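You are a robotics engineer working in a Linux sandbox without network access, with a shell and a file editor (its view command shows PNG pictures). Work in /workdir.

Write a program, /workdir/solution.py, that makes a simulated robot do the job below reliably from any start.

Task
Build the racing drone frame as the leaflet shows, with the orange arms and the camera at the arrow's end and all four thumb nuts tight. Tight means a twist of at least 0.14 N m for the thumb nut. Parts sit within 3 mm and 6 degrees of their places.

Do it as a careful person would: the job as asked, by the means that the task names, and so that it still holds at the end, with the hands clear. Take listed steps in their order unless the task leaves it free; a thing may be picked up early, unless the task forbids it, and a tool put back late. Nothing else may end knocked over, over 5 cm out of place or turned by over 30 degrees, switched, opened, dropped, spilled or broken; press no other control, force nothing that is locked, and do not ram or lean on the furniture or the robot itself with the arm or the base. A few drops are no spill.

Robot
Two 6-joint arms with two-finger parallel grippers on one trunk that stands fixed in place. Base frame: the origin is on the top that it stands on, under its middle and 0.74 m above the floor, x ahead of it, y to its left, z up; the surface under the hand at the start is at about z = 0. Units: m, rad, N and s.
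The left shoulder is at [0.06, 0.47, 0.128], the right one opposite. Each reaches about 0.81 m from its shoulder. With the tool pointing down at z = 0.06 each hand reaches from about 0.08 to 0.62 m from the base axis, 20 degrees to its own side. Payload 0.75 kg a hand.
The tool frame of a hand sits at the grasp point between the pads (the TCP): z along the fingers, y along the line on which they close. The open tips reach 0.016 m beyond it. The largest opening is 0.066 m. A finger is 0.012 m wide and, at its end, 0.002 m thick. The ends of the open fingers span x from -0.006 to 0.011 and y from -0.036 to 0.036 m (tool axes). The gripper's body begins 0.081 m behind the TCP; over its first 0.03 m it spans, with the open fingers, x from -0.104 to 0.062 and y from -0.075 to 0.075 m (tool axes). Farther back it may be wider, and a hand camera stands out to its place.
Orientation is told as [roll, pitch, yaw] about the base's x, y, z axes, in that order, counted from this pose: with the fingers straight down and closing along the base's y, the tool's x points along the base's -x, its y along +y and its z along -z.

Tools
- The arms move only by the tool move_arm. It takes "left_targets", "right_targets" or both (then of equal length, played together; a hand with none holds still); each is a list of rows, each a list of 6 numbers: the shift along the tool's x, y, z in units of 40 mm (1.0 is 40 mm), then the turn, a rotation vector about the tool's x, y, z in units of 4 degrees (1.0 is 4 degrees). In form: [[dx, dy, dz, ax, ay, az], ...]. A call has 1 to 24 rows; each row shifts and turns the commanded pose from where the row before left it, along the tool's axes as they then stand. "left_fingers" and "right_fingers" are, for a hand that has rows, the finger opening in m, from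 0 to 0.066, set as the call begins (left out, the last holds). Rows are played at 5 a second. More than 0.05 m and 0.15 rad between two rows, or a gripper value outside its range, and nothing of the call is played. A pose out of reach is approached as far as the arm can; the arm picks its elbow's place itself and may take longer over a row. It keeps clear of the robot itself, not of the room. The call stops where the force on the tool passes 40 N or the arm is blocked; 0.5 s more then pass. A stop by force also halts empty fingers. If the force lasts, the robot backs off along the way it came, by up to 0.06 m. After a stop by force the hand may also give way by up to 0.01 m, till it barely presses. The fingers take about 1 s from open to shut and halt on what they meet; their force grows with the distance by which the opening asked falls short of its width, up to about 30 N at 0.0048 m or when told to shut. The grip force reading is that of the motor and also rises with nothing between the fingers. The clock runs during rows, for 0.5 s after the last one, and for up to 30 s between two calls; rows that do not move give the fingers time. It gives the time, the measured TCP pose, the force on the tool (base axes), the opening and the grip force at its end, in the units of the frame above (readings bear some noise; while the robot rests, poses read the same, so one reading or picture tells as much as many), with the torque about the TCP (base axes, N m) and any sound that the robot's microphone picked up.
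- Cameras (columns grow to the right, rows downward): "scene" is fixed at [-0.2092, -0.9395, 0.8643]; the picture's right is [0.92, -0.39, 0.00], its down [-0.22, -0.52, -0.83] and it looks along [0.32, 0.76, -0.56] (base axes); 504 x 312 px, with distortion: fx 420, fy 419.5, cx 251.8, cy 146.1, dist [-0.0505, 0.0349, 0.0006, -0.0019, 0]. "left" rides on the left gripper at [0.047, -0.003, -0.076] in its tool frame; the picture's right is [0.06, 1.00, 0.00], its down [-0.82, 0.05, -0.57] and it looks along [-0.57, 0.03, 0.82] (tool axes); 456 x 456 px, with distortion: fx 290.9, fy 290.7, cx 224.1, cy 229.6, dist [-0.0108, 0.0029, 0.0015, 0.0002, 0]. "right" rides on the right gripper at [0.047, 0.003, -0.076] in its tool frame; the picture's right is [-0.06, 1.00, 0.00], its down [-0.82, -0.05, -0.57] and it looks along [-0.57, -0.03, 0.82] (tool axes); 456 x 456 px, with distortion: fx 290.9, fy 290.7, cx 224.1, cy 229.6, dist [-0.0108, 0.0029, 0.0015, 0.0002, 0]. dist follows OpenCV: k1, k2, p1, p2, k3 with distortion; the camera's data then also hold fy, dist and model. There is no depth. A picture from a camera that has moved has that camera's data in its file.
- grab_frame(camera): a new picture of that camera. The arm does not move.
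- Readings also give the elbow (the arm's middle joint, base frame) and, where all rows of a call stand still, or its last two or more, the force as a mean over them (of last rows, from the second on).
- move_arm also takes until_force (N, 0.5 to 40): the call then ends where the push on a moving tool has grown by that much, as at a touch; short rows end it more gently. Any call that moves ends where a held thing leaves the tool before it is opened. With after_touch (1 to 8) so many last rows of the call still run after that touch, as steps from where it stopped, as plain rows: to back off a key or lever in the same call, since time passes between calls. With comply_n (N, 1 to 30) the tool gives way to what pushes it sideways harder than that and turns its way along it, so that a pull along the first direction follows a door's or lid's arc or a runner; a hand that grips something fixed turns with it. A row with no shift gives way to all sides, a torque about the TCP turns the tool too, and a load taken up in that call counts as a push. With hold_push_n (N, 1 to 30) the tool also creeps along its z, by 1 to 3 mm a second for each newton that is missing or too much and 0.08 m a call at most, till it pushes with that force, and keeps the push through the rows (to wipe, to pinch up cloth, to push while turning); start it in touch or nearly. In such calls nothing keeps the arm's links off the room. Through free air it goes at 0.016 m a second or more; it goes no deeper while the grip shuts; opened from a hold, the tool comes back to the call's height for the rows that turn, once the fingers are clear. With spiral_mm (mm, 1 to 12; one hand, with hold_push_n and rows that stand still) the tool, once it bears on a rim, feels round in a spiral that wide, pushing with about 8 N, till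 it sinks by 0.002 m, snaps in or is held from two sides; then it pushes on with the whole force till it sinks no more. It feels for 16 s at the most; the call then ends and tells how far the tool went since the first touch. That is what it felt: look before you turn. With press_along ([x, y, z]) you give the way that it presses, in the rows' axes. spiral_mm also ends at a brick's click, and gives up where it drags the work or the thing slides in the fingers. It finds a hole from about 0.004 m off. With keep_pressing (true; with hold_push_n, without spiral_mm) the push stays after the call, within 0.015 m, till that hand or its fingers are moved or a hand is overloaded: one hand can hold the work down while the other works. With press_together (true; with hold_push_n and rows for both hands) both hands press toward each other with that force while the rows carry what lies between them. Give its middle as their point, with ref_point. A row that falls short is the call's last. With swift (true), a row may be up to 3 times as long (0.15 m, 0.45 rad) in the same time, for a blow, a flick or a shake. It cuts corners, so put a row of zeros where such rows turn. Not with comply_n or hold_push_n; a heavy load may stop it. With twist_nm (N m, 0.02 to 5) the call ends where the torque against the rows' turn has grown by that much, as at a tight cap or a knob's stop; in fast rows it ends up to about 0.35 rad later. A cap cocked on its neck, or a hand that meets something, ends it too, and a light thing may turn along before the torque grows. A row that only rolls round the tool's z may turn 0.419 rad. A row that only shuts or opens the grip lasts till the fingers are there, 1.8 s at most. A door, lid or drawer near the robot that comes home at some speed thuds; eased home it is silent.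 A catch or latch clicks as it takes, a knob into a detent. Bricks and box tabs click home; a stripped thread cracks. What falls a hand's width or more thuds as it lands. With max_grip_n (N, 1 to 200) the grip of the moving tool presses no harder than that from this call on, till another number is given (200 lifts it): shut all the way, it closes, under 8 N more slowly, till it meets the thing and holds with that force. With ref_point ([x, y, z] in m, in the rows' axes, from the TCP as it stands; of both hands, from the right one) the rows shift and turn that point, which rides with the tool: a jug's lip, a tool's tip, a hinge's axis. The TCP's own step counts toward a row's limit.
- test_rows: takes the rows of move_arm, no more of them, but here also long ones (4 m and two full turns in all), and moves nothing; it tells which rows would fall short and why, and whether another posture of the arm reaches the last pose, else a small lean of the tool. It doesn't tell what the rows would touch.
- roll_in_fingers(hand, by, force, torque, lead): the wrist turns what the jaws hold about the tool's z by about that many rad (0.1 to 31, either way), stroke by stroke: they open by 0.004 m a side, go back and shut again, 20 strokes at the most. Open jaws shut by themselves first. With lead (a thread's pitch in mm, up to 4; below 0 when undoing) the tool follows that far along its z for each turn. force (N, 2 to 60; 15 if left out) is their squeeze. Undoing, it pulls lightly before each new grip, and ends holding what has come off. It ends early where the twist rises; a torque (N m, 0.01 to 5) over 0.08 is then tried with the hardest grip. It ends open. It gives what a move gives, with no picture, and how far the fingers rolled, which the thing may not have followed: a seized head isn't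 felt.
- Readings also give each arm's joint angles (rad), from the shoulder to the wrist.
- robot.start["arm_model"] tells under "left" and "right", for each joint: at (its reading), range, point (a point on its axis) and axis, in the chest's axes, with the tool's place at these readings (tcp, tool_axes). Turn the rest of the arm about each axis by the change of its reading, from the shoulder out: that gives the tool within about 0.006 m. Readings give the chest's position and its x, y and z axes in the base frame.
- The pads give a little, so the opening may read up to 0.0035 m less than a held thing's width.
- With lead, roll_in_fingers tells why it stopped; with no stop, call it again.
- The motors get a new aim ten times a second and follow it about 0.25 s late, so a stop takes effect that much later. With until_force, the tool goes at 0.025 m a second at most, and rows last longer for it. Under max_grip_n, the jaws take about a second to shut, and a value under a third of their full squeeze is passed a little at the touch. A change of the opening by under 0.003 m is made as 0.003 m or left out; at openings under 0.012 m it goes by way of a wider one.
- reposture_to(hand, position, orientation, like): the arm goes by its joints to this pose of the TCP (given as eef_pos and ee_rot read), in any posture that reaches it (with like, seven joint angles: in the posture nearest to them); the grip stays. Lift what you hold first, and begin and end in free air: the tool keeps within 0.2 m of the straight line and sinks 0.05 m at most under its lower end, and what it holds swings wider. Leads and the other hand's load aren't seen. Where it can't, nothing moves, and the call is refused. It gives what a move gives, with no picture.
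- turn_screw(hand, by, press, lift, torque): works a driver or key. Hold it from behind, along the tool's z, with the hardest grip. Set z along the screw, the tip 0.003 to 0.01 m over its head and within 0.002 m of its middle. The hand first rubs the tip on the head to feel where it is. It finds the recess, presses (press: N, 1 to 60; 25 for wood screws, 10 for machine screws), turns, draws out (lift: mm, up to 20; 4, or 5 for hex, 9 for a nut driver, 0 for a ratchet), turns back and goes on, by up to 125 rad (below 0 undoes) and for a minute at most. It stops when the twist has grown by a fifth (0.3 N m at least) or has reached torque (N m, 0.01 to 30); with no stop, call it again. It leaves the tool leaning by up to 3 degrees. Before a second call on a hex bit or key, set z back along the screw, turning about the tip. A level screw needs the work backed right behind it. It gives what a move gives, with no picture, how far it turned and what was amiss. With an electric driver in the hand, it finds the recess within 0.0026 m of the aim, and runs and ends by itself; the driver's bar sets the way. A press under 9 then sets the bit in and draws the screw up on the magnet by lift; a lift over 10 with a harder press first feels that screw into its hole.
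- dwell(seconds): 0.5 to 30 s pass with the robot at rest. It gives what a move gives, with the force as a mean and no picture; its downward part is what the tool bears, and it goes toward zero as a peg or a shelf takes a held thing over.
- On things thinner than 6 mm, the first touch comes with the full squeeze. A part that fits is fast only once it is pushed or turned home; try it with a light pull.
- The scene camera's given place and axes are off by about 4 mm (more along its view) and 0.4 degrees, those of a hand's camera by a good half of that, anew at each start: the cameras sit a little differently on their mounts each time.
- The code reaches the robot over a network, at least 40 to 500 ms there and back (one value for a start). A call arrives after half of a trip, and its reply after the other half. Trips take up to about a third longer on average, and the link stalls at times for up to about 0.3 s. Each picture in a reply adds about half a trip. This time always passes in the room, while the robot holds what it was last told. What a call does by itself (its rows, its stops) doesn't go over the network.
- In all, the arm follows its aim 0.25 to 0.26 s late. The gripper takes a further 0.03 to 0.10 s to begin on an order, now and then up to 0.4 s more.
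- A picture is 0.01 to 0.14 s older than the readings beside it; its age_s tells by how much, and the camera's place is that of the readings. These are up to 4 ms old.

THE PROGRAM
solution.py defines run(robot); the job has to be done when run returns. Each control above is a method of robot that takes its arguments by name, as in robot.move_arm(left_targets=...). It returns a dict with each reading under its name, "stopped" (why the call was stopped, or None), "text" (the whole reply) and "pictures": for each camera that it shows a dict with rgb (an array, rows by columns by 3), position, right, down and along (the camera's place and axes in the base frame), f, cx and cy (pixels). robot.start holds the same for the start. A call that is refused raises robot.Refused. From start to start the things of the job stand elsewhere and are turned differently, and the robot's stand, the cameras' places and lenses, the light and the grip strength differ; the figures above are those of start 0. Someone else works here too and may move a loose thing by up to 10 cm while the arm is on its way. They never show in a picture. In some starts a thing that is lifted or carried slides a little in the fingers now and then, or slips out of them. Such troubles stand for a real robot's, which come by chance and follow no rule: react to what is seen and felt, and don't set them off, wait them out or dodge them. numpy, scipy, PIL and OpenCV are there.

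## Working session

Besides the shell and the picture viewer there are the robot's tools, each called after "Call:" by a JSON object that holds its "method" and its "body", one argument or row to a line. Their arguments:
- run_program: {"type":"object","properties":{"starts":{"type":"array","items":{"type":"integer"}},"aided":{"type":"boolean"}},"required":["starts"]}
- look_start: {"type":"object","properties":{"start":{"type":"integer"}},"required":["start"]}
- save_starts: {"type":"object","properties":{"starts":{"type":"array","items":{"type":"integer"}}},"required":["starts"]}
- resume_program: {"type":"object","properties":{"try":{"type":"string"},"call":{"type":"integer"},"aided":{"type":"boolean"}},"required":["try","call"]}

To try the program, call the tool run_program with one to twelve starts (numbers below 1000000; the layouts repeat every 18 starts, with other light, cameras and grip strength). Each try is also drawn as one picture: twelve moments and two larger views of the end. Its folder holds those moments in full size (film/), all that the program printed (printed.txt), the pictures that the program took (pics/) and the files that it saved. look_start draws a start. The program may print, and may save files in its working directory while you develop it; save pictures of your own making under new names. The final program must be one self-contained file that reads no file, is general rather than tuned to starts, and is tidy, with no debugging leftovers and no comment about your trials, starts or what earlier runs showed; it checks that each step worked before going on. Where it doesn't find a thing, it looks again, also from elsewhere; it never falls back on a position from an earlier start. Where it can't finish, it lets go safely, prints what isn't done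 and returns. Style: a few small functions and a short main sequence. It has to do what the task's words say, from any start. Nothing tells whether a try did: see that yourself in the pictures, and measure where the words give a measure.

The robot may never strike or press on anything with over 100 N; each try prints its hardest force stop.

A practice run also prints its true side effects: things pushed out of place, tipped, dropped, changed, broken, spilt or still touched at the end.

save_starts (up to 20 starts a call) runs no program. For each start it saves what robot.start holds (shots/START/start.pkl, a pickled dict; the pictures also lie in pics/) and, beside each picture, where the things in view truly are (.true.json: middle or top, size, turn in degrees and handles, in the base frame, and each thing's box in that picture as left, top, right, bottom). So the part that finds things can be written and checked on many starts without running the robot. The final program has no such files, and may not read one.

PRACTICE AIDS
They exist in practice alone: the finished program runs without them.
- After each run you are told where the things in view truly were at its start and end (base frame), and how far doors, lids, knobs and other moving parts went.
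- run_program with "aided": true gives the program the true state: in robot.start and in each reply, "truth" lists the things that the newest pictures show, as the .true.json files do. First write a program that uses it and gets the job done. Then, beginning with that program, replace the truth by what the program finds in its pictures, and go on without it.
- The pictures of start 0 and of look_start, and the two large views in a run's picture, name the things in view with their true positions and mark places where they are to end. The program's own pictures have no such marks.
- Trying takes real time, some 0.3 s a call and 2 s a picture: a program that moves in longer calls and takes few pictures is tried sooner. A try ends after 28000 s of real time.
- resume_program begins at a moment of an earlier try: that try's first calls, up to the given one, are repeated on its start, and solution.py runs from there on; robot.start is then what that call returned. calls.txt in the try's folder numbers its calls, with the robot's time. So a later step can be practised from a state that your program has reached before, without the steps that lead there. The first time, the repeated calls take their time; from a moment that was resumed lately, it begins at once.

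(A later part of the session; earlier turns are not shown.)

```bash
cd /workdir && cat src/a_* src/b_* src/c_* 
```

```text
"""Builds the racing drone frame with two arms and their hand cameras.

Each part has a small solid model. The models are fitted to the edges in the pictures, and one
Kalman filter keeps the parts' poses together with the errors of the arms and camera mounts.
Lengths are in mm, angles in rad, poses are 4x4 matrices, twists are (shift, rotation vector).
"""
from collections import namedtuple
from contextlib import suppress

import cv2
import numpy as np
from numpy import pi
from numpy.linalg import inv, norm
from scipy.spatial.transform import Rotation


class Setback(Exception):
    """A step went wrong and has to start over."""


class Trouble(Exception):
    """The job can't be finished."""


# ---------------------------------------------------------------------------------- poses

def pose(x=0, y=0, z=0, rx=0, ry=0, rz=0):
    T = np.eye(4)
    T[:3, :3] = cv2.Rodrigues(np.array([rx, ry, rz], float))[0]
    T[:3, 3] = x, y, z
    return T


def twist(T):
    return np.r_[T[:3, 3], Rotation.from_matrix(T[:3, :3]).as_rotvec()]


def adjoint(T):
    R = T[:3, :3]
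    return np.block([[R, np.cross(T[:3, 3], R, axis=0)], [0 * R, R]])


def apply(T, points):
    return points @ T[:3, :3].T + T[:3, 3]


def nudged(T, step):
    """The pose shifted, and turned about its own origin, along its parent's axes."""
    moved = pose(0, 0, 0, *step[3:]) @ T
    moved[:3, 3] = T[:3, 3] + step[:3]
    return moved


def unit(vectors):
    return vectors / (norm(vectors, axis=-1, keepdims=True) + 1e-9)


def distance(a, b):
    """How far apart two poses are, seen from above."""
    return norm((a - b)[:2, 3])


DOWN = pose(ry=pi)


# ---------------------------------------------------------------------------------- shapes

COLOURS = {  # rough looks of faces that point up and sideways
    'ground': ((95, 140, 195), (95, 140, 195)), 'dark': ((52, 52, 58), (35, 35, 42)),
    'orange': ((215, 115, 50), (125, 60, 30)), 'white': ((205, 210, 220), (125, 130, 145)),
    'green': ((50, 130, 80), (30, 60, 45)), 'red': ((200, 50, 55), (120, 30, 38)),
    'purple': ((130, 60, 190), (40, 28, 95)), 'brass': ((200, 160, 60), (95, 92, 50)),
    'steel': ((190, 190, 195), (160, 160, 168)), 'mirror': ((60, 68, 85), (55, 65, 85))}
COLOURS['wire'] = COLOURS['dark']

Solid = namedtuple('Solid', 'colour low high holes')


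def solid(colour, outline, z0, z1, top=None, holes=()):
    """A convex frustum between two anticlockwise outlines, with upright holes (x, y, radius)."""
    level = np.ones(len(outline))
    return Solid(colour, np.c_[outline, z0 * level], np.c_[outline if top is None else top, z1 * level],
                 np.reshape(holes, (-1, 3)))


def disc(radius, x=0, y=0, sides=24):
    angles = (np.arange(sides) + 0.5) * 2 * pi / sides
    return (x, y) + radius * (1 + (pi / sides) ** 2 / 3) * np.c_[np.cos(angles), np.sin(angles)]


def box(x0, x1, y0, y1, radius=0):
    corners = np.array([(x1, y1), (x0, y1), (x0, y0), (x1, y0)], float)
    if not radius:
        return corners
    arcs = disc(radius, sides=16)
    return np.repeat(corners, 4, axis=0) - np.sign(arcs) * np.abs(arcs).max() + arcs


def strip(*stations):
    """An outline that is symmetric about x, from (x, half width) pairs."""
    return np.array([(x, -w) for x, w in stations] + [(x, w) for x, w in stations[::-1]], float)


def placed(solids, T):
    """The solids shifted and turned about z."""
    return [Solid(s.colour, apply(T, s.low), apply(T, s.high),
                  np.c_[apply(T, s.holes * (1, 1, 0))[:, :2], s.holes[:, 2]]) for s in solids]


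def wall_normals(s):
    along = np.roll(s.low + s.high, -1, axis=0) - s.low - s.high
    return unit(np.cross(along, s.high - s.low))


def edge_samples(s):
    """Rows of point, direction, the normals of both faces, spacing and whether it is a top rim."""
    walls, up = wall_normals(s), np.array([0, 0, 1.])
    edges = []
    for i, wall in enumerate(walls):
        j = (i + 1) % len(walls)
        edges += [(s.high[i], s.high[j], wall, up, 1), (s.low[i], s.low[j], wall, -up, 0),
                  (s.low[j], s.high[j], wall, walls[j], 0)]
    for x, y, radius in s.holes:
        ring = solid('', disc(radius, x, y, 16), s.low[0, 2], s.high[0, 2])
        for i, wall in enumerate(np.roll(wall_normals(ring), 1, axis=0)):
            edges += [(ring.high[i - 1], ring.high[i], -wall, up, 1), (ring.low[i - 1], ring.low[i], -wall, -up, 0)]
    rows = []
    for a, b, face, other_face, rim in edges:
        count = int(norm(b - a) / max(2, norm(b - a) / 60)) + 1
        shared = np.r_[unit(b - a), face, other_face, norm(b - a) / count, rim]
        rows.append(np.c_[np.linspace(a, b, 2 * count + 1)[1::2], np.tile(shared, (count, 1))])
    return np.vstack(rows)


class Shape:
    """A rigid set of solids."""

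    def __init__(self, solids):
        self.solids = solids
        self.corners = np.vstack([np.r_[s.low, s.high] for s in solids])
        self.edges = np.vstack([edge_samples(s) for s in solids])
        self.planes, self.balls = [], []
        for s in solids:
            normals = np.r_[wall_normals(s), [(0, 0, -1), (0, 0, 1)]]
            self.planes.append((normals, (normals * np.r_[s.low, s.low[:1], s.high[:1]]).sum(1)))
            corners = np.r_[s.low, s.high]
            self.balls.append(np.r_[corners.mean(0), norm(corners - corners.mean(0), axis=1).max()])
        self.balls = np.array(self.balls)

    def cast(self, eye, rays):
        """For unit rays from the eye: the distance, solid and face normal of the first hit."""
        depth, index, normal = np.full(len(rays), np.inf), np.full(len(rays), -1), np.zeros((len(rays), 3))
        to_ball = self.balls[:, :3] - eye
        near = (to_ball ** 2).sum(1) - (rays @ to_ball.T) ** 2 < self.balls[:, 3] ** 2
        for k in np.flatnonzero(near.any(0)):
            i = np.flatnonzero(near[:, k])
            normals, offsets = self.planes[k]
            slope = rays[i] @ normals.T + 1e-12
            crossing = (offsets - normals @ eye) / slope
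            entries = np.where(slope < 0, crossing, -np.inf)
            enter, leave = entries.max(1), np.where(slope > 0, crossing, np.inf).min(1)
            face = normals[entries.argmax(1)]
            hit = (0 < enter) & (enter < leave) & (enter < depth[i])
            for x, y, radius in self.solids[k].holes:
                first, last = (norm((eye + t[:, None] * rays[i])[:, :2] - (x, y), axis=1) < radius
                               for t in (enter, leave))
                hit &= ~(first & last)
                face[first] = 0
            depth[i[hit]], index[i[hit]], normal[i[hit]] = enter[hit], k, face[hit]
        return depth, index, normal


CORNERS = np.array([(1, 1), (1, -1), (-1, -1), (-1, 1)])
BOLTS = 32 * CORNERS
BOLT_TIP = 50
SQUARE = box(-42.05, 42.05, -42.05, 42.05, 7.5)
PLATE = solid('dark', SQUARE, 1, 3, holes=np.c_[BOLTS, [2.8] * 4])


def bottom_plate():
    """The arrow points along x."""
    solids = [solid('dark', SQUARE, 1.1, 4), solid('dark', box(30, 74.1, -13.1, 13.1, 5), 1.1, 4),
              solid('orange', strip((54, 3.1), (62, 3.1)), 4, 4.2), solid('orange', strip((62, 8.3), (72.2, 0.1)), 4, 4.2)]
    for bolt in BOLTS:
        shank = disc(2.45, *bolt, 12)
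        solids += [solid('mirror', shank, 4, 40.3), solid('steel', shank, 40.3, 45.5),
                   solid('steel', shank, 45.5, 48.8, disc(1.2, *bolt, 12))]
    return solids


def motor_arm(colour):
    """The origin is under the bolt hole, x runs to the motor."""
    motor = disc(13.5, 79.2)
    return [solid(colour, strip((-26.1, 6.3), (-24.4, 8), (12.4, 8), (21.7, 6.6)), 1, 9, holes=[(0, 0, 2.75), (-18.1, 0, 2.4)]),
            solid(colour, strip((21.7, 6.6), (57.8, 6.6)), 1, 9),
            solid(colour, strip((57.8, 6.6), (68.3, 15), (88, 15), (95.9, 6.2)), 1, 9),
            solid('white', strip((15.4, 3.7), (21.9, 3.7)), 9, 11.4), solid('wire', strip((21.9, 3), (66, 3)), 9, 9.6),
            solid('wire', strip((40.8, 6.9), (44.1, 6.9)), 1, 10), solid('dark', motor, 9, 25.5),
            solid('steel', motor, 25.5, 26.5), solid('steel', disc(2.3, 79.2, 0, 8), 26.5, 41)]


def camera_deck():
    """The camera looks along x."""
    boards = box(-15.05, 15.05, -15.05, 15.05)
    return [PLATE, solid('dark', boards, 3, 18.7), solid('green', boards, 18.7, 20.2),
            solid('red', box(34.2, 52.1, -9.3, 9.3, 2), 4.5, 21.4), solid('dark', box(52.1, 60.3, -5.1, 5.1), 9.7, 17.6)]


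def fingers(opening):
    """The two fingers in the tool frame."""
    root, tip = box(-30.6, 23, 7.9, 36) + (0, opening / 2), box(-2.2, 7.5, -0.1, 2) + (0, opening / 2)
    return [solid('dark', root[::side] * (1, side), -62, 15.9, tip[::side] * (1, side)) for side in (1, -1)]


SHAPES = {
    'bottom plate': Shape(bottom_plate()), 'orange arm': Shape(motor_arm('orange')),
    'white arm': Shape(motor_arm('white')), 'camera deck': Shape(camera_deck()),
    'top plate': Shape([PLATE, solid('white', disc(11), 3, 15.5)]),
    'spacer': Shape([solid('purple', disc(6.2), 0.6, 23.8)]),
    'thumb nut': Shape([solid('dark', disc(7.4), 0, 3, holes=[(0, 0, 2.3)]),
                        solid('brass', disc(9.7), 3, 13, holes=[(0, 0, 2.3)])])}


# ---------------------------------------------------------------------------------- pictures

class View:
    """An undistorted picture, and the pixels in it that the fingers leave free."""

    def __init__(self, picture, fingers):
        self.focal = np.array([picture['f'], picture['fy']])
        self.centre = np.array([picture['cx'], picture['cy']])
        K = np.r_[np.c_[np.diag(self.focal), self.centre], [(0, 0, 1)]]
        size = picture['rgb'].shape[1::-1]
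        maps = cv2.initUndistortRectifyMap(K, np.array(picture['dist'], float), None, K, size, cv2.CV_32F)
        rgb = cv2.remap(picture['rgb'].astype(np.float32), *maps, cv2.INTER_CUBIC, borderMode=cv2.BORDER_REPLICATE)
        self.rgb = cv2.GaussianBlur(rgb, (0, 0), 0.7)
        self.free = np.pad(np.ones(np.subtract(size[::-1], 8), np.uint8), 4)
        self.free *= 1 - self.silhouette(fingers, 7)

    def silhouette(self, solids, rim):
        """The pixels that (solid, pose in the camera) pairs cover, with a rim around them."""
        mask = np.zeros_like(self.free)
        for s, Z in solids:
            corners = apply(Z, np.r_[s.low, s.high])
            if corners[:, 2].min() > 1:
                hull = cv2.convexHull(self.pixels(corners).round().astype(np.int32))
                cv2.fillConvexPoly(mask, hull, 1)
                cv2.polylines(mask, [hull], True, 1, rim)
        return mask

    def pixels(self, points):
        return points[..., :2] / np.maximum(points[..., 2:], 1) * self.focal + self.centre

    def rays(self, pixels):
        return unit(np.c_[(pixels - self.centre) / self.focal, np.ones(len(pixels))])

    def shows(self, pixels):
        return sample(self.free, pixels[None], cv2.INTER_NEAREST)[0] > 0

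    def jacobian(self, Z, points, direction):
        """How far the points of a part at pose Z move along an image direction, per twist of the part."""
        seen = apply(Z, points)
        across = direction * self.focal / seen[:, 2:]
        pull = np.c_[across, -(across * seen[:, :2]).sum(1) / seen[:, 2]] @ Z[:3, :3]
        return np.c_[pull, np.cross(points, pull)]


def sample(image, pixels, mode=cv2.INTER_LINEAR):
    return cv2.remap(image, pixels.astype(np.float32), None, mode)


def render(scene, rays, up):
    """Distance and expected colour along camera rays; the scene lists (shape, pose in the camera)."""
    depth, colour = np.full(len(rays), np.inf), np.tile(np.array(COLOURS['ground'][0], float), (len(rays), 1))
    for shape, Z in scene:
        found, index, normal = shape.cast(inv(Z)[:3, 3], rays @ Z[:3, :3])
        hit = found < depth
        top, side = np.array([COLOURS[s.colour] for s in shape.solids], float)[index[hit]].transpose(1, 0, 2)
        shade = side + (top - side) * np.clip(normal[hit] @ (up @ Z[:3, :3]), 0, 1)[:, None]
        colour[hit] = shade * np.where(normal[hit].any(1), 1, 0.4)[:, None]
        depth[hit] = found[hit]
    return depth, colour


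Outline = namedtuple('Outline', 'points normals contrast outward weights')


def outline(view, shape, Z, others, up):
    """The edge points of a part that should show, with their image normals and colour steps."""
    edges = shape.edges
    to_eye = inv(Z)[:3, 3] - edges[:, :3]
    front, other_front = ((to_eye * edges[:, k:k + 3]).sum(1) > 0 for k in (6, 9))
    edges = edges[(front != other_front) | (front & (edges[:, 13] > 0))]
    edges = edges[view.shows(view.pixels(apply(Z, edges[:, :3])))]
    seen = apply(Z, edges[:, :3])
    pixels = view.pixels(seen)
    along = view.pixels(apply(Z, edges[:, :3] + edges[:, 3:6] * edges[:, 12:13])) - pixels
    normals = unit(along)[:, ::-1] * (1, -1)
    depth, colour = render([(shape, Z)] + others, view.rays(np.r_[pixels + normals, pixels - normals]), up)
    contrast = np.subtract(*np.split(colour, 2))
    unhidden = (abs(depth.reshape(2, -1) - norm(seen, axis=1)) < 4 + 10 * abs(edges[:, 5])).any(0)
    shown = unhidden & (norm(contrast, axis=1) > 55)
    weights = np.minimum(norm(along, axis=1) / 5, 1)
    outward = np.tanh(np.subtract(*np.split(np.minimum(depth, 9000), 2)) / 3)
    return Outline(*(column[shown] for column in (edges[:, :3], normals, contrast, outward, weights)))


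def strength(steps, contrast):
    """The size of colour steps. Glare changes colours, so only steps opposite to the expected count nothing."""
    return 0.4 * np.sqrt(np.einsum('...c,...c', steps, steps)) + 0.6 * np.einsum('...c,...c', steps, unit(contrast))


def edge_score(view, edges, pixels, reach):
    """For several sets of pixels: how much of the outline has its colour step there."""
    step = sample(view.rgb, pixels + reach * edges.normals) - sample(view.rgb, pixels - reach * edges.normals)
    match = strength(step, edges.contrast.astype(np.float32)) / norm(edges.contrast, axis=1)
    return (np.clip(match, -0.2, 0.7) * sample(view.free, pixels, cv2.INTER_NEAREST)) @ edges.weights / edges.weights.sum()


def search(view, edges, Z, spread):
    """The pose near Z, within the covariance `spread`, at which the outline fits best."""
    edges = Outline(*(column[::len(edges.points) // 120 + 1] for column in edges))
    pixels = view.pixels(apply(Z, edges.points))
    motion = np.stack([view.jacobian(Z, edges.points, axis) for axis in np.eye(2)], axis=1)
    root = np.linalg.cholesky(spread + 1e-10 * np.eye(6))
    blur = np.sqrt(((motion @ root) ** 2).sum(2).mean())
    random, best, scale = np.random.default_rng(0), np.zeros((1, 6)), 1.3
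    while blur * scale > 1.5:
        guesses = best[random.integers(len(best), size=1500)] + scale * random.normal(size=(1500, 6))
        scores = edge_score(view, edges, pixels + np.tensordot(guesses @ root.T, motion, (1, 2)),
                            np.clip(blur * scale / 3, 1.5, 5))
        best = guesses[np.argsort(0.002 * (guesses ** 2).sum(1) - scores)[:12]]
        scale *= 0.4
    return Z @ pose(*root @ best[0])


def edge_offsets(view, edges, Z, reach):
    """How far along its normal each edge lies from the model's, and how clearly it shows (0 to 1)."""
    steps = np.arange(-reach - 1, reach + 1.01, 0.25)
    lines = view.pixels(apply(Z, edges.points))[:, None] + steps[:, None] * edges.normals[:, None]
    profile = sample(view.rgb, lines, cv2.INTER_CUBIC)
    rise = strength(profile[:, 6:] - profile[:, :-6], edges.contrast[:, None])
    before, middle, after, steps = rise[:, :-2], rise[:, 1:-1], rise[:, 2:], steps[4:-4]
    peaks = np.where((middle >= before) & (middle > after), middle * np.exp(-(steps / reach) ** 2), 0)
    best = np.arange(len(peaks)), peaks.argmax(1)
    bend = np.minimum((before - 2 * middle + after)[best], -1e-6)
    clear = np.clip(peaks[best] / (3 + 0.05 * norm(edges.contrast, axis=1)) - 0.4, 0, 1)
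    return steps[best[1]] + np.clip(0.125 * (before - after)[best] / bend, -0.2, 0.2), clear


Fit = namedtuple('Fit', 'pose information pull match')


def fit(view, shape, Z, spread, others, up):
    """Fits a part near the pose Z. Gives None where too little of it is in sight."""
    edges = outline(view, shape, Z, others, up)
    if edges.weights.sum() < 6:
        return None
    start, Z = Z, search(view, edges, Z, spread)
    prior = np.diag(np.r_[np.zeros(6), 16, 6])  # two more unknowns: how far bright areas and the part itself swell
    prior[:6, :6] = inv(4 * spread + np.diag([0.1] * 3 + [1e-5] * 3))
    for stage, reach in enumerate((4, 3, 2.5, 2, 2)):
        if stage in (0, 2):
            edges = outline(view, shape, Z, others, up)
            if edges.weights.sum() < 6:
                return None
        offsets, clear = edge_offsets(view, edges, Z, reach)
        J = np.c_[view.jacobian(Z, edges.points, edges.normals), np.sign(edges.contrast.sum(1)), edges.outward]
        step = np.zeros(8)
        for scale in (reach / 2, reach / 3, reach / 4):
            weights = 4 * edges.weights * clear / (1 + ((offsets - J @ step) / scale) ** 2)
            A, b = J.T @ (J * weights[:, None]), J.T @ (weights * offsets)
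            step = np.linalg.solve(A + prior, b - prior @ np.r_[twist(inv(start) @ Z), 0, 0])
        Z = Z @ pose(*step[:6])
    match = edges.weights @ (clear * (np.abs(offsets - J @ step) < 1.1)) / edges.weights.sum()
    swell, b = A[:6, 6:] @ inv((A + prior)[6:, 6:]), b - A[:, :6] @ step[:6]
    return Fit(Z, A[:6, :6] - swell @ A[6:, :6], b[:6] - swell @ b[6:], match)


# ---------------------------------------------------------------------------------- belief

class Belief:
    """A Kalman filter over the errors of its members. Each member has `at` and `correct`."""

    def __init__(self):
        self.covariance, self.members = np.zeros((0, 0)), []

    def add(self, member, sigmas):
        member.at = slice(len(self.covariance), len(self.covariance) + len(sigmas))
        self.covariance = np.pad(self.covariance, (0, len(sigmas)))
        self.members.append(member)
        self.loosen(member, sigmas)

    def loosen(self, member, sigmas, keep=1.0):
        """Keeps a share of the member's present error and adds a new one."""
        self.covariance[member.at] *= np.reshape(keep, (-1, 1))
        self.covariance[:, member.at] *= keep
        self.covariance[member.at, member.at] += np.diag(np.square(sigmas))

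    def rows(self, member, block):
        rows = np.zeros((6, len(self.covariance)))
        rows[:, member.at] = block
        return rows

    def spread(self, rows):
        return rows @ self.covariance @ rows.T

    def update(self, rows, information, pull):
        """Takes in a measurement of the twist `rows @ error`, given in information form."""
        gain = self.covariance @ rows.T @ inv(np.eye(6) + information @ self.spread(rows))
        self.covariance -= gain @ information @ rows @ self.covariance
        self.covariance = (self.covariance + self.covariance.T) / 2
        for member in self.members:
            member.correct(gain[member.at] @ pull)


# How much a touch may shift and turn a part
ON_TABLE = np.array([1.2, 1.2, 0.1, 0.001, 0.001, 0.02])
HELD = np.array([1, 0.6, 1, 0.02, 0.025, 0.03])
ON_BOLT = np.array([0.05, 0.05, 0.05, 0.001, 0.001, 0.03])


class Part:
    """A thing on the table, or with a holder: a hand or the frame. `local` is its pose there.

    `quality` tells how well it was recognised, and is zero while its place is unknown.
    """

    def __init__(self, belief, kind, shape):
        self.belief, self.kind, self.shape = belief, kind, shape
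        self.holder, self.local, self.play, self.quality = None, np.eye(4), ON_TABLE, 0
        self.turned = 0  # how far a nut has been screwed on
        belief.add(self, np.zeros(6))

    def place(self, holder, where, sigmas):
        self.holder, self.local, self.play = holder, where, HELD if holder else ON_TABLE
        self.belief.loosen(self, sigmas, keep=0)

    def correct(self, step):
        self.local = nudged(self.local, step)

    def pose(self):
        return self.holder.pose() @ self.local if self.holder else self.local

    def rows(self):
        """How the filter's errors move the part, as a twist in the base frame."""
        parent = self.holder.pose() if self.holder else np.eye(4)
        own = self.belief.rows(self, adjoint(parent @ pose(*self.local[:3, 3])))
        return own + self.holder.rows() if self.holder else own

    def seen_from(self, hand):
        """Its pose in a hand's camera, and how the filter's errors move it there, along its own axes."""
        T = self.pose()
        return inv(hand.camera()) @ T, adjoint(inv(T)) @ (self.rows() - hand.rows(of_camera=True))


# ---------------------------------------------------------------------------------- arms

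UPPER_ARM, ELBOW_BEND, FOREARM, WRIST_TO_TCP = 305.85, 0.196, 300, 200
JOINT_AXES = 2, 1, 1, 2, 1, 2
LINKS = [np.eye(4), pose(ry=ELBOW_BEND) @ pose(z=UPPER_ARM) @ pose(ry=-ELBOW_BEND), pose(z=FOREARM),
         np.eye(4), np.eye(4), pose(z=WRIST_TO_TCP)]


def forward(shoulder, joints):
    """The tool's pose, and the twist in the base frame that each joint gives it."""
    T, screws = pose(*shoulder), []
    for angle, axis, link in zip(joints, JOINT_AXES, LINKS):
        screws.append(np.r_[np.cross(T[:3, 3], T[:3, axis]), T[:3, axis]])
        T = T @ pose(0, 0, 0, *angle * np.eye(3)[axis]) @ link
    return T, np.transpose(screws)


def inverse(shoulder, T):
    """The joints for a tool pose, elbow up. Out of reach, the arm points at it stretched."""
    x, y, z = T[:3, 3] - WRIST_TO_TCP * T[:3, 2] - shoulder
    span = (x * x + y * y + z * z - UPPER_ARM ** 2 - FOREARM ** 2) / (2 * UPPER_ARM * FOREARM)
    bend = np.arccos(np.clip(span, -1, 1))
    waist = np.arctan2(y, x)
    lean = np.arctan2(np.hypot(x, y), z) - np.arctan2(FOREARM * np.sin(bend), UPPER_ARM + FOREARM * np.cos(bend))
    W = (pose(rz=waist) @ pose(ry=lean + bend))[:3, :3].T @ T[:3, :3]
    return np.array([waist, lean - ELBOW_BEND, bend + ELBOW_BEND,
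                     np.arctan2(W[1, 2], W[0, 2]), np.arccos(W[2, 2]), np.arctan2(W[2, 1], -W[2, 0])])


JOINT_ERROR = np.array([0.015, 0.015, 0.02, 0.04, 0.04, 0.04])
JOINT_DRIFT = np.array([0.003, 0.004, 0.006, 0.008, 0.01, 0.006])
MOUNT_ERROR = np.array([2, 2, 3, 0.005, 0.005, 0.005])


class Arm:
    """What is believed of an arm: a fixed and a drifting offset of its joints, and its camera's mount."""

    def __init__(self, belief, side, start):
        self.belief, self.side = belief, side
        model = start['arm_model'][side]
        self.shoulder = 1000 * np.add(model['point'][1], start['chest position'])
        self.limits = np.delete(model['range'], 2, axis=0)
        self.offset, self.drift = np.zeros(6), np.zeros(6)
        self.joints = inverse(self.shoulder, self.read_pose(start))
        picture = start['pictures'][side]
        camera = pose(*1000 * np.array(picture['position']))
        camera[:3, :3] = Rotation.from_matrix(np.c_[picture['right'], picture['down'], picture['along']]).as_matrix()
        self.mount = inv(self.read_pose(start)) @ camera
        belief.add(self, np.r_[JOINT_ERROR, JOINT_DRIFT, MOUNT_ERROR])
        self.take(start)

    def read_pose(self, reply):
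        turn = Rotation.from_euler('xyz', reply[self.side + '_ee_rot']).as_rotvec()
        return pose(*1000 * np.array(reply[self.side + '_eef_pos']), *turn) @ DOWN

    def take(self, reply):
        """Takes in the readings after a move; the farther it went, the less the old drift holds."""
        joints = inverse(self.shoulder, self.read_pose(reply))
        keep = np.exp(-norm((joints - self.joints) * (1, 1, 1, 1, 1, 0.1)) ** 1.5 - 0.001)
        self.belief.loosen(self, np.r_[np.zeros(6), JOINT_DRIFT * np.sqrt(1 - keep ** 2), np.zeros(6)],
                           np.repeat([1, keep, 1], 6))
        self.drift *= keep
        self.joints, self.opening = joints, 1000 * reply[self.side + '_grip_width']
        self.torque = -self.read_pose(reply)[:3, 2] @ reply[self.side + '_torque']

    def correct(self, step):
        self.offset += step[:6]
        self.drift += step[6:12]
        self.mount = nudged(self.mount, step[12:])

    def pose(self):
        return forward(self.shoulder, self.joints + self.offset + self.drift)[0]

    def camera(self):
        return self.pose() @ self.mount

    def rows(self, of_camera=False):
        """How the filter's errors move the tool or its camera, as a twist in the base frame."""
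        tool, screws = forward(self.shoulder, self.joints + self.offset + self.drift)
        return self.belief.rows(self, np.c_[screws, screws, of_camera * adjoint(tool @ pose(*self.mount[:3, 3]))])
```

```bash
cd /workdir && cat src/d_* src/e_* src/f_map.py src/f_spot.py src/g_*
```

```text
DEAD_BAND = np.array([0.003, 0.017, 0.008, 0.003, 0.004, 0.004])
OPEN = 66


def leg(shoulder, start, goal):
    """Tool poses along a straight line, with the wrist rolling evenly between its end stops."""
    first, last = inverse(shoulder, start), inverse(shoulder, goal)
    count = int(norm(goal[:3, 3] - start[:3, 3]) / 45) + 1
    while True:
        poses = [start]
        for share in np.arange(1, count + 1) / count:
            joints = first + share * (last - first)
            T = forward(shoulder, joints)[0]
            T[:3, 3] = start[:3, 3] + share * (goal[:3, 3] - start[:3, 3])
            poses.append(T @ pose(rz=joints[5] - inverse(shoulder, T)[5]))
        turn = max(norm(twist(inv(a) @ b)[3:]) for a, b in zip(poses, poses[1:]))
        if turn < 0.145:
            return poses[1:]
        count = int(count * turn / 0.14) + 1


class Hand(Arm):
    """Moves an arm to true poses, making up for its joints' offsets, sag and friction."""

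    def __init__(self, robot, belief, side):
        super().__init__(belief, side, robot.start)
        self.robot = robot
        self.aim, self.lag = self.read_pose(robot.start), np.zeros(6)

    def joints_for(self, tool):
        return inverse(self.shoulder, tool) - self.offset - self.drift

    def slack(self, tool):
        """How far, in rad, a pose keeps the joints from their ends and the elbow from stretching."""
        joints = self.joints_for(tool)
        return min((joints - self.limits[:, 0]).min(), (self.limits[:, 1] - joints).min(), joints[2] - 0.45)

    def forearm(self, tool):
        """Where the elbow and the wrist are at a tool pose."""
        waist, lean = self.joints_for(tool)[:2]
        elbow = pose(*self.shoulder, rz=waist) @ pose(ry=lean) @ LINKS[1]
        return elbow[:3, 3], tool[:3, 3] - WRIST_TO_TCP * tool[:3, 2]

    def play(self, poses, opening=None, **options):
        """Sends the aim through these poses. Gives the reason if it was stopped on the way."""
        steps = [twist(inv(a) @ b) for a, b in zip([self.aim] + poses, poses)]
        rows = (steps / np.repeat([40, np.radians(4)], 3)).tolist()
        if opening is not None:
            options[self.side + '_fingers'] = min(opening, OPEN) / 1000
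        for first in range(0, len(rows), 24):
            reply = self.robot.move_arm(**{self.side + '_targets': rows[first:first + 24]}, **options)
            self.take(reply)
            if reply['stopped']:
                self.aim = self.read_pose(reply)
                return reply['stopped']
        self.aim = poses[-1]
        return None

    def go(self, *tools, opening=None, learn=0.6):
        """Moves along straight legs. The share `learn` of the last miss is taken for lag."""
        poses, before = [self.aim], self.joints
        for tool in tools:
            joints = self.joints_for(tool)
            command = joints + self.lag + DEAD_BAND * np.tanh((joints - before) / 0.002)
            command = np.clip(command, *(self.limits + (0.01, -0.01)).T)
            poses += leg(self.shoulder, poses[-1], forward(self.shoulder, command)[0])
            before = joints
        stopped = self.play(poses[1:], opening)
        if stopped:
            raise Setback(stopped)
        self.lag += learn * np.clip(joints - self.joints, -0.03, 0.03)

    def settle(self, goal, tolerance):
        """Goes to a pose, and again while the joints stick short of it. Gives the distance left."""
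        for _ in range(4):
            self.go(goal)
            miss = (inv(goal) @ self.pose())[:3, 3]
            if norm(miss[:2]) < tolerance and abs(miss[2]) < 2 * tolerance:
                break
        return norm(miss)

    def roll(self, angle, pitch=0, **options):
        """Turns the tool about its axis, along a thread of that pitch. Gives the reason if it was stopped."""
        angles = np.linspace(0, angle, int(abs(angle) / 0.41) + 2)[1:]
        return self.play([self.aim @ pose(z=pitch * a / (2 * pi), rz=a) for a in angles], **options)

    def grip(self, opening):
        self.play([self.aim], opening)

    def view(self):
        picture = self.robot.grab_frame(camera=self.side)['pictures'][self.side]
        return View(picture, [(f, inv(self.mount)) for f in fingers(self.opening)])


# ---------------------------------------------------------------------------------- the job

def leaflet_steps():
    """Each part's kind and its seat on the bottom plate, in the leaflet's order."""
    def on_bolts(z):
        return [pose(x, y, z, rz=np.arctan2(y, x)) for x, y in BOLTS]
    return [*zip(['orange arm'] * 2 + ['white arm'] * 2, on_bolts(4)), ('camera deck', pose(z=13)),
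            *(('spacer', seat) for seat in on_bolts(16)), ('top plate', pose(z=40)),
            *(('thumb nut', seat) for seat in on_bolts(43))]


def turns(count):
    return [pose(rz=2 * pi * k / count) for k in range(count)]


def grasp(x, y, tips, yaw=0, lean=0):
    """A tool pose on a part, with the fingertips at the given height."""
    return pose(x, y, tips + 3, rz=yaw) @ pose(ry=lean) @ pose(z=13) @ DOWN


def leaning(tips, *leans):
    return [grasp(0, 0, tips, 0, sign * lean) for lean in leans for sign in (1, -1)]


STEPS = leaflet_steps()
FINISHED = Shape(bottom_plate() + [s for kind, seat in STEPS for s in placed(SHAPES[kind].solids, seat)])
ROUND = 'spacer', 'thumb nut'

# Per kind: the width between the pads, the grasps to mount it with, further ones to shift it with,
# the turns that leave it looking the same, and the ways it can lie on the table, upright first.
Handling = namedtuple('Handling', 'width grasps other_grasps aliases rests')
ARM_HANDLING = Handling(13.2, [grasp(29, 0, 1.5)], [grasp(32, 0, 1.5, pi)], turns(1), [pose(z=1, ry=-0.038)])
HANDLING = {
    'bottom plate': Handling(5, [grasp(x, y, 24, np.arctan2(y, x) + k * pi / 2) for x, y in BOLTS for k in (1, -1)],
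                             [], turns(1), turns(1)),
    'orange arm': ARM_HANDLING, 'white arm': ARM_HANDLING,
    'camera deck': Handling(30, [grasp(0, 0, 7, yaw) for yaw in (0, pi)],
                            [turn @ held for turn in turns(2) for held in leaning(9, 0.2)], turns(1), turns(1)),
    'top plate': Handling(22, [grasp(0, 0, 5.5)], leaning(6, 0.2), turns(4), turns(1)),
    'spacer': Handling(12, [grasp(0, 0, 11)], leaning(10, 0.35, 0.8),
                       turns(16) + [pose(z=24, rx=pi) @ turn for turn in turns(16)], [pose(), pose(-12, 0, 6, ry=pi / 2)]),
    'thumb nut': Handling(19.4, [grasp(0, 0, 4.5)], leaning(4.5, 0.35, 0.8, pi - 0.8), turns(16),
                          [pose(), pose(-7, 0, 9.7, ry=pi / 2), pose(z=13, ry=pi)])}


# ---------------------------------------------------------------------------------- room to move

CELL, MAP_CORNER, MAP_SIZE = 3, np.array([-150, -690]), (460, 320)
TABLE = np.dstack([*np.meshgrid(*map(np.arange, MAP_SIZE[::-1])), np.zeros(MAP_SIZE)]) * CELL + (*MAP_CORNER, 0)
WHITE_STRIP = 260  # up to this x the table may be white, beyond it lies the mat
ROBOT_PARTS = [(Shape([solid('dark', disc(radius), 0, height)]), pose(x, y))
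               for x, y, radius, height in ((0, 0, 45, 900), (60, 470, 60, 200), (60, -470, 60, 200))]


def cells(points):
    """The map's column and row under each point."""
    return np.clip((points[..., :2] - MAP_CORNER) / CELL + 0.5, 0, np.array(MAP_SIZE[::-1]) - 1).astype(np.int32)


def relief(items):
    """A height map of (shape, pose) pairs."""
    heights = np.zeros(MAP_SIZE, np.float32)
    blocks = [apply(T, np.r_[s.low, s.high]) for shape, T in items for s in shape.solids]
    for block in sorted(blocks, key=lambda block: block[:, 2].max()):
        cv2.fillConvexPoly(heights, cv2.convexHull(cells(block)), block[:, 2].max())
    return heights


def widened(heights, margin):
    size = 2 * round(margin / CELL) + 1
    return cv2.dilate(heights, cv2.getStructuringElement(cv2.MORPH_ELLIPSE, (size, size)))


def footprint(shape, T, margin=0):
    return widened(relief([(shape, T)]), margin) > 0


def patches(mask, rows, columns):
    """Those areas of a mask that are at least so many cells in size."""
    return cv2.morphologyEx(mask.astype(np.uint8), cv2.MORPH_OPEN, np.ones((rows, columns), np.uint8))


def foreign_heights(mat, white):
    """Guesses the heights of what covers the table. A wide band ahead is the foot of a standing leaflet."""
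    leaflets = np.maximum.accumulate(patches(~mat & (TABLE[..., 0] > WHITE_STRIP + 60), 41, 3), axis=1)
    slopes = np.minimum(2 * CELL * np.cumsum(leaflets, axis=1), 275)
    return np.maximum(slopes, 30 * patches(~mat & ~white, 3, 3)).astype(np.float32)


def gripper_points(opening):
    """Points on the fingers, the gripper's body and its camera, in the tool frame."""
    rings = np.vstack([np.linspace(f.low, f.high, 14) for f in fingers(opening)])
    body = np.mgrid[-104:70:9j, -75:75:7j, -81:-141:2j].reshape(3, -1).T
    return np.vstack([*rings, *(rings + np.roll(rings, 1, axis=1)) / 2, body])


class Room:
    """Rates tool poses by how near they come to things and to the ends of the arm's joints."""

    def __init__(self, heights, opening, *loads):
        self.layers = np.stack([widened(heights, margin) for margin in (3, 9, 18)], axis=-1)
        self.points = np.vstack([gripper_points(opening), *loads])

    def cost(self, hand, tool, impossible=np.inf):
        slack = hand.slack(tool)
        if slack < 0.1:
            return impossible
        points = np.r_[apply(tool, self.points), np.linspace(*hand.forearm(tool), 8)]
        column, row = cells(points).T
        hits = (self.layers[row, column] > points[:, 2:]).any(0)
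        return impossible if hits[0] else 3 * hits[1] + hits[2] + 5 * max(0.4 - slack, 0) + 20 * abs(tool[2, 1])


def cheapest(options, further_cost=lambda thing: 0):
    """The best of some (cost, thing) pairs. Further costs are worked out only while they can matter."""
    best = np.inf, None
    for cost, thing in sorted(options, key=lambda option: option[0]):
        if cost < best[0]:
            best = min(best, (cost + further_cost(thing), thing), key=lambda option: option[0])
    return best


# ---------------------------------------------------------------------------------- finding parts

def colour_masks(view):
    """Which pixels show which colour, judged against the blue mat."""
    def hsv(image):
        return cv2.split(cv2.cvtColor(np.clip(image, 0, None).astype(np.float32), cv2.COLOR_RGB2HSV))
    hue, saturation, value = hsv(view.rgb)
    mat = (abs(hue - 212) < 18) & (saturation > 0.33) & (value > 90)
    if mat.mean() > 0.04:
        hue, saturation, value = hsv(view.rgb * COLOURS['ground'][0] / np.median(view.rgb[mat], axis=0))

    def tinted(low, high, least=0.3):
        return ((hue - low) % 360 < high - low) & (saturation > least) & (value > 45)
    masks = {'ground': tinted(195, 226) & (value > 105), 'white': (saturation < 0.3) & (value > 135),
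             'dark': (value < 75) | ((value < 125) & (saturation < 0.36)), 'orange': tinted(5, 34),
             'brass': tinted(34, 100, 0.12), 'green': tinted(100, 185, 0.12), 'purple': tinted(232, 300), 'red': tinted(335, 372)}
    masks['steel'] = masks['white'] | masks['dark'] | masks['orange']
    glare = view.rgb[..., :2].min(2) > 225
    masks['brass'] |= glare & (cv2.dilate(patches(glare, 45, 45), np.ones((15, 15))) == 0)
    return {name: (mask * view.free).astype(np.uint8) for name, mask in masks.items()}


def probes(shape, rest):
    """Points along the rim of each colour of a resting part as seen from above, and on the table around it."""
    half = np.abs(shape.corners).max() + 15
    grid = np.mgrid[-half:half:150j, -half:half:150j, :1].reshape(3, -1).T
    step, eye = half / 75, np.array([0, 0, 9000])
    rays = unit(grid - eye)
    depth, index, _ = shape.cast(apply(inv(rest), eye), rays @ rest[:3, :3])
    names = np.array([s.colour for s in shape.solids] + ['ground'])[index]
    points, groups = eye + np.minimum(depth, eye[2])[:, None] * rays, {}
    for name in np.unique(names):
        region = (names == name).astype(np.uint8)
        inside = step * cv2.distanceTransform(region.reshape(150, 150), cv2.DIST_L2, 3).ravel()
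        if region.sum() * step ** 2 > min(100, half) and name != 'wire':
            rim = points[abs(inside - (8 if name == 'ground' else min(0.6 * inside.max(), 5))) < step]
            rim = rim[np.argsort(np.arctan2(*(rim - rim.mean(0))[:, :2].T))]
            groups[name] = rim[np.linspace(0, len(rim), 24, endpoint=False).astype(int)]
    return groups


def resemblance(view, masks, camera, groups, places):
    """For each place on the table: how well the picture shows the probes' colours there (0 to 1)."""
    centres, score = apply(inv(camera), places).astype(np.float32), 1
    for name, points in groups.items():
        pixels = view.pixels(centres[:, None] + (points @ camera[:3, :3]).astype(np.float32))
        share = sample(masks[name], pixels, cv2.INTER_NEAREST).mean(1)
        if name == 'ground':
            white = sample(masks['white'], pixels, cv2.INTER_NEAREST).mean(1)
            share = np.sqrt(np.minimum(share + white * np.where(places[:, 0] < WHITE_STRIP, 1, share), 1))
        score = score * share * (share > 0.4)
    return score ** (1 / len(groups))


def sightings(view, masks, camera, shape, rest, count):
    """Likely poses of a resting part in a picture as (score, pose), tried at `count` turns."""
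    groups, found = probes(shape, rest), []
    key = min(groups.keys() - {'ground', 'steel'}, key=lambda name: masks[name].sum())
    near = TABLE[norm(TABLE - camera[:3, 3], axis=2) < 1.65 * camera[2, 3]]
    for turn in turns(count):
        turned = {name: apply(turn, points) for name, points in groups.items()}
        column, row = np.clip(view.pixels(apply(inv(camera), near + turned[key][0])), 0, len(view.free) - 1).astype(int).T
        places = near[masks[key][row, column] > 0][:30000]
        if len(places):
            scores = resemblance(view, masks, camera, turned, places)
            found += [(scores[i], pose(*places[i]) @ turn @ rest) for i in np.argsort(-scores)[:60] if scores[i] > 0.6]
    distinct = []
    for score, T in sorted(found, key=lambda item: -item[0]):
        if all(distance(T, other) > 16 + np.ptp(shape.corners[:, 1]) / 3 for _, other in distinct):
            distinct.append((score, T))
    return distinct


# ---------------------------------------------------------------------------------- the bench

MEASURING_ERROR = np.diag(np.square([0.15] * 3 + [0.002] * 3))
SIGHTING_ERROR = np.diag(np.square([2.5, 2.5, 3, 0.015, 0.015, 0.12]))
ANYWHERE = np.array([60, 60, 0.2, 0.002, 0.002, 0.5])
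GOOD_MATCH, GOOD_SIGHTING, SURPRISING = 0.45, 0.6, 40
JOLT = 3.5  # by how many times its play a part may slide or be pushed between two looks


class Bench:
    """The hands, the parts, and what the cameras have shown of them and of the table."""

    def __init__(self, robot):
        self.belief = Belief()
        self.hands = [Hand(robot, self.belief, side) for side in ('left', 'right')]
        self.parts = [Part(self.belief, kind, SHAPES[kind]) for kind in ['bottom plate'] + [kind for kind, _ in STEPS]]
        self.frame, self.site = self.parts[0], None
        self.fitted = []  # the mounted arms and nuts; the other parts have no play and become one with the frame
        self.shots, self.mat, self.foreign = [], np.zeros(MAP_SIZE, bool), np.zeros(MAP_SIZE, np.float32)
        for hand in self.hands:
            own = Part(self.belief, 'fingers', Shape(fingers(hand.opening)))
            own.holder = hand
            self.measure(hand, View(robot.start['pictures'][hand.side], []), own)

    def known(self):
        return [part for part in self.parts if part.quality and (self.frame.quality or part.holder is not self.frame)]

    def loose(self, kind=None):
        """The known parts that are still to be mounted."""
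        return [part for part in self.known() if part not in (self.frame, *self.fitted) and kind in (None, part.kind)]

    def held(self, hand):
        return [part for part in self.parts if part.holder is hand]

    def nudge(self, share):
        """Allows for a touch of the frame."""
        for part in self.frame, *self.fitted:
            self.belief.loosen(part, share * part.play)

    def offset(self, part, seat):
        """The twist from a seat on the frame to a part."""
        return twist(inv(self.frame.pose() @ seat) @ part.pose())

    def heights(self, *ignored):
        """A height map of all that stands on the table."""
        standing = [(part.shape, part.pose()) for part in self.known()
                    if part not in ignored and part.holder not in self.hands]
        return np.maximum(self.foreign, relief(standing + ROBOT_PARTS))

    def near(self, hand, reach):
        """The known parts around a hand's camera, the largest first."""
        parts = [part for part in self.known() if norm((part.pose() - hand.camera())[:3, 3]) < reach]
        return sorted(parts, key=lambda part: -len(part.shape.edges))

    def absorb(self, hand, part, found):
        """Corrects the belief by a fit. One that surprises it shows that the part has moved."""
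        Z, rows = part.seen_from(hand)
        soften = inv(np.eye(6) + found.information @ MEASURING_ERROR)
        information = soften @ found.information
        pull = soften @ found.pull + information @ twist(inv(Z) @ found.pose)
        scatter = information + information @ self.belief.spread(rows) @ information + 1e-6 * np.eye(6)
        if pull @ inv(scatter) @ pull > SURPRISING and part.quality:
            self.belief.loosen(part, JOLT * part.play)
        self.belief.update(rows, information, pull)

    def measure(self, hand, view, part, insist=False):
        """Fits a part where it is believed, or with `insist` also around there. Gives the match, or None if hidden."""
        camera = hand.camera()
        Z, rows = part.seen_from(hand)
        others = [(other.shape, inv(camera) @ other.pose()) for other in self.known()
                  if other is not part and distance(other.pose(), part.pose()) < 200]
        spread, moved = self.belief.spread(rows), rows[:, part.at] * JOLT * part.play
        found = fit(view, part.shape, Z, spread, others, camera[2, :3])
        if found and insist and found.match < 0.8:
            second = fit(view, part.shape, Z, spread + moved @ moved.T, others, camera[2, :3])
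            found = second if second and second.match > found.match + 0.08 else found
        if found and found.match > GOOD_MATCH:
            self.absorb(hand, part, found)
        return found and found.match

    def watch(self, hand, *parts):
        """Takes a picture and measures these parts and those near by. One that has gone is a setback."""
        view = hand.view()
        for part in dict.fromkeys([*parts, *self.near(hand, 260)]):
            match = self.measure(hand, view, part, part in parts)
            if part in parts and part.quality and match is not None and match < GOOD_MATCH:
                part.quality = 0
                raise Setback(f'the {part.kind} is not where it should be')

    def scan(self, hand, kinds, toppled):
        """Takes a picture, looks for parts of these kinds anywhere in it, and adds it to the table's map."""
        view = hand.view()
        for part in self.near(hand, 600):
            match = self.measure(hand, view, part)
            part.quality *= 0.5 if match is not None and match < 0.3 else 1
        masks, camera, finds = colour_masks(view), hand.camera(), []
        for kind, shape in {part.kind: part.shape for part in self.parts if part.kind in kinds}.items():
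            for rest in HANDLING[kind].rests[:None if toppled else 1]:
                for score, T in sightings(view, masks, camera, shape, rest, 1 if kind in ROUND and rest[2, 2] ** 2 > 0.5 else 48):
                    found = fit(view, shape, inv(camera) @ T, SIGHTING_ERROR, [], camera[2, :3])
                    if found:
                        likely = (0.7 if abs(T[1, 3]) > 490 else 1) * (1 if rest[2, 2] > 0.5 else 0.95)
                        finds.append((score * found.match * likely, kind, T, found))
        for find in sorted(finds, key=lambda find: -find[0]):
            if find[0] > GOOD_SIGHTING:
                self.admit(hand, *find)
        covered = view.silhouette([(s, part.seen_from(hand)[0]) for part in self.known() for s in part.shape.solids], 17)
        self.shots.append((hand, hand.joints + hand.drift, view, np.dstack([masks['ground'] | covered, masks['white']])))
        self.chart()

    def admit(self, hand, quality, kind, T, found):
        """Takes a find for one of the parts, unless that part or another in its place was seen better."""
        alike = [part for part in self.parts if part.kind == kind and part not in self.fitted]
        area = footprint(alike[0].shape, T)
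        rivals = [part for part in self.known() if part not in self.fitted and distance(part.pose(), T) < 200
                  and (area & footprint(part.shape, part.pose())).sum() > min(area.sum() / 5, 12)]
        part = min([rival for rival in rivals if rival in alike] or alike, key=lambda part: part.quality)
        if all(rival.quality < quality for rival in [part, *rivals]):
            for rival in rivals:
                rival.quality = 0
            part.place(None, T, ANYWHERE)
            self.absorb(hand, part, found)
            part.quality = quality

    def chart(self):
        """Maps the table anew from all scans, with what is known by now of the arms' errors."""
        seen = np.zeros((*MAP_SIZE, 2), np.uint8)
        for hand, joints, view, masks in self.shots:
            camera = forward(hand.shoulder, joints + hand.offset)[0] @ hand.mount
            seen |= sample(masks, view.pixels(apply(inv(camera), TABLE)), cv2.INTER_NEAREST)
        self.mat = patches(seen[..., 0] == 0, 2, 2) == 0
        self.foreign = foreign_heights(self.mat, seen[..., 1] > 0)
```

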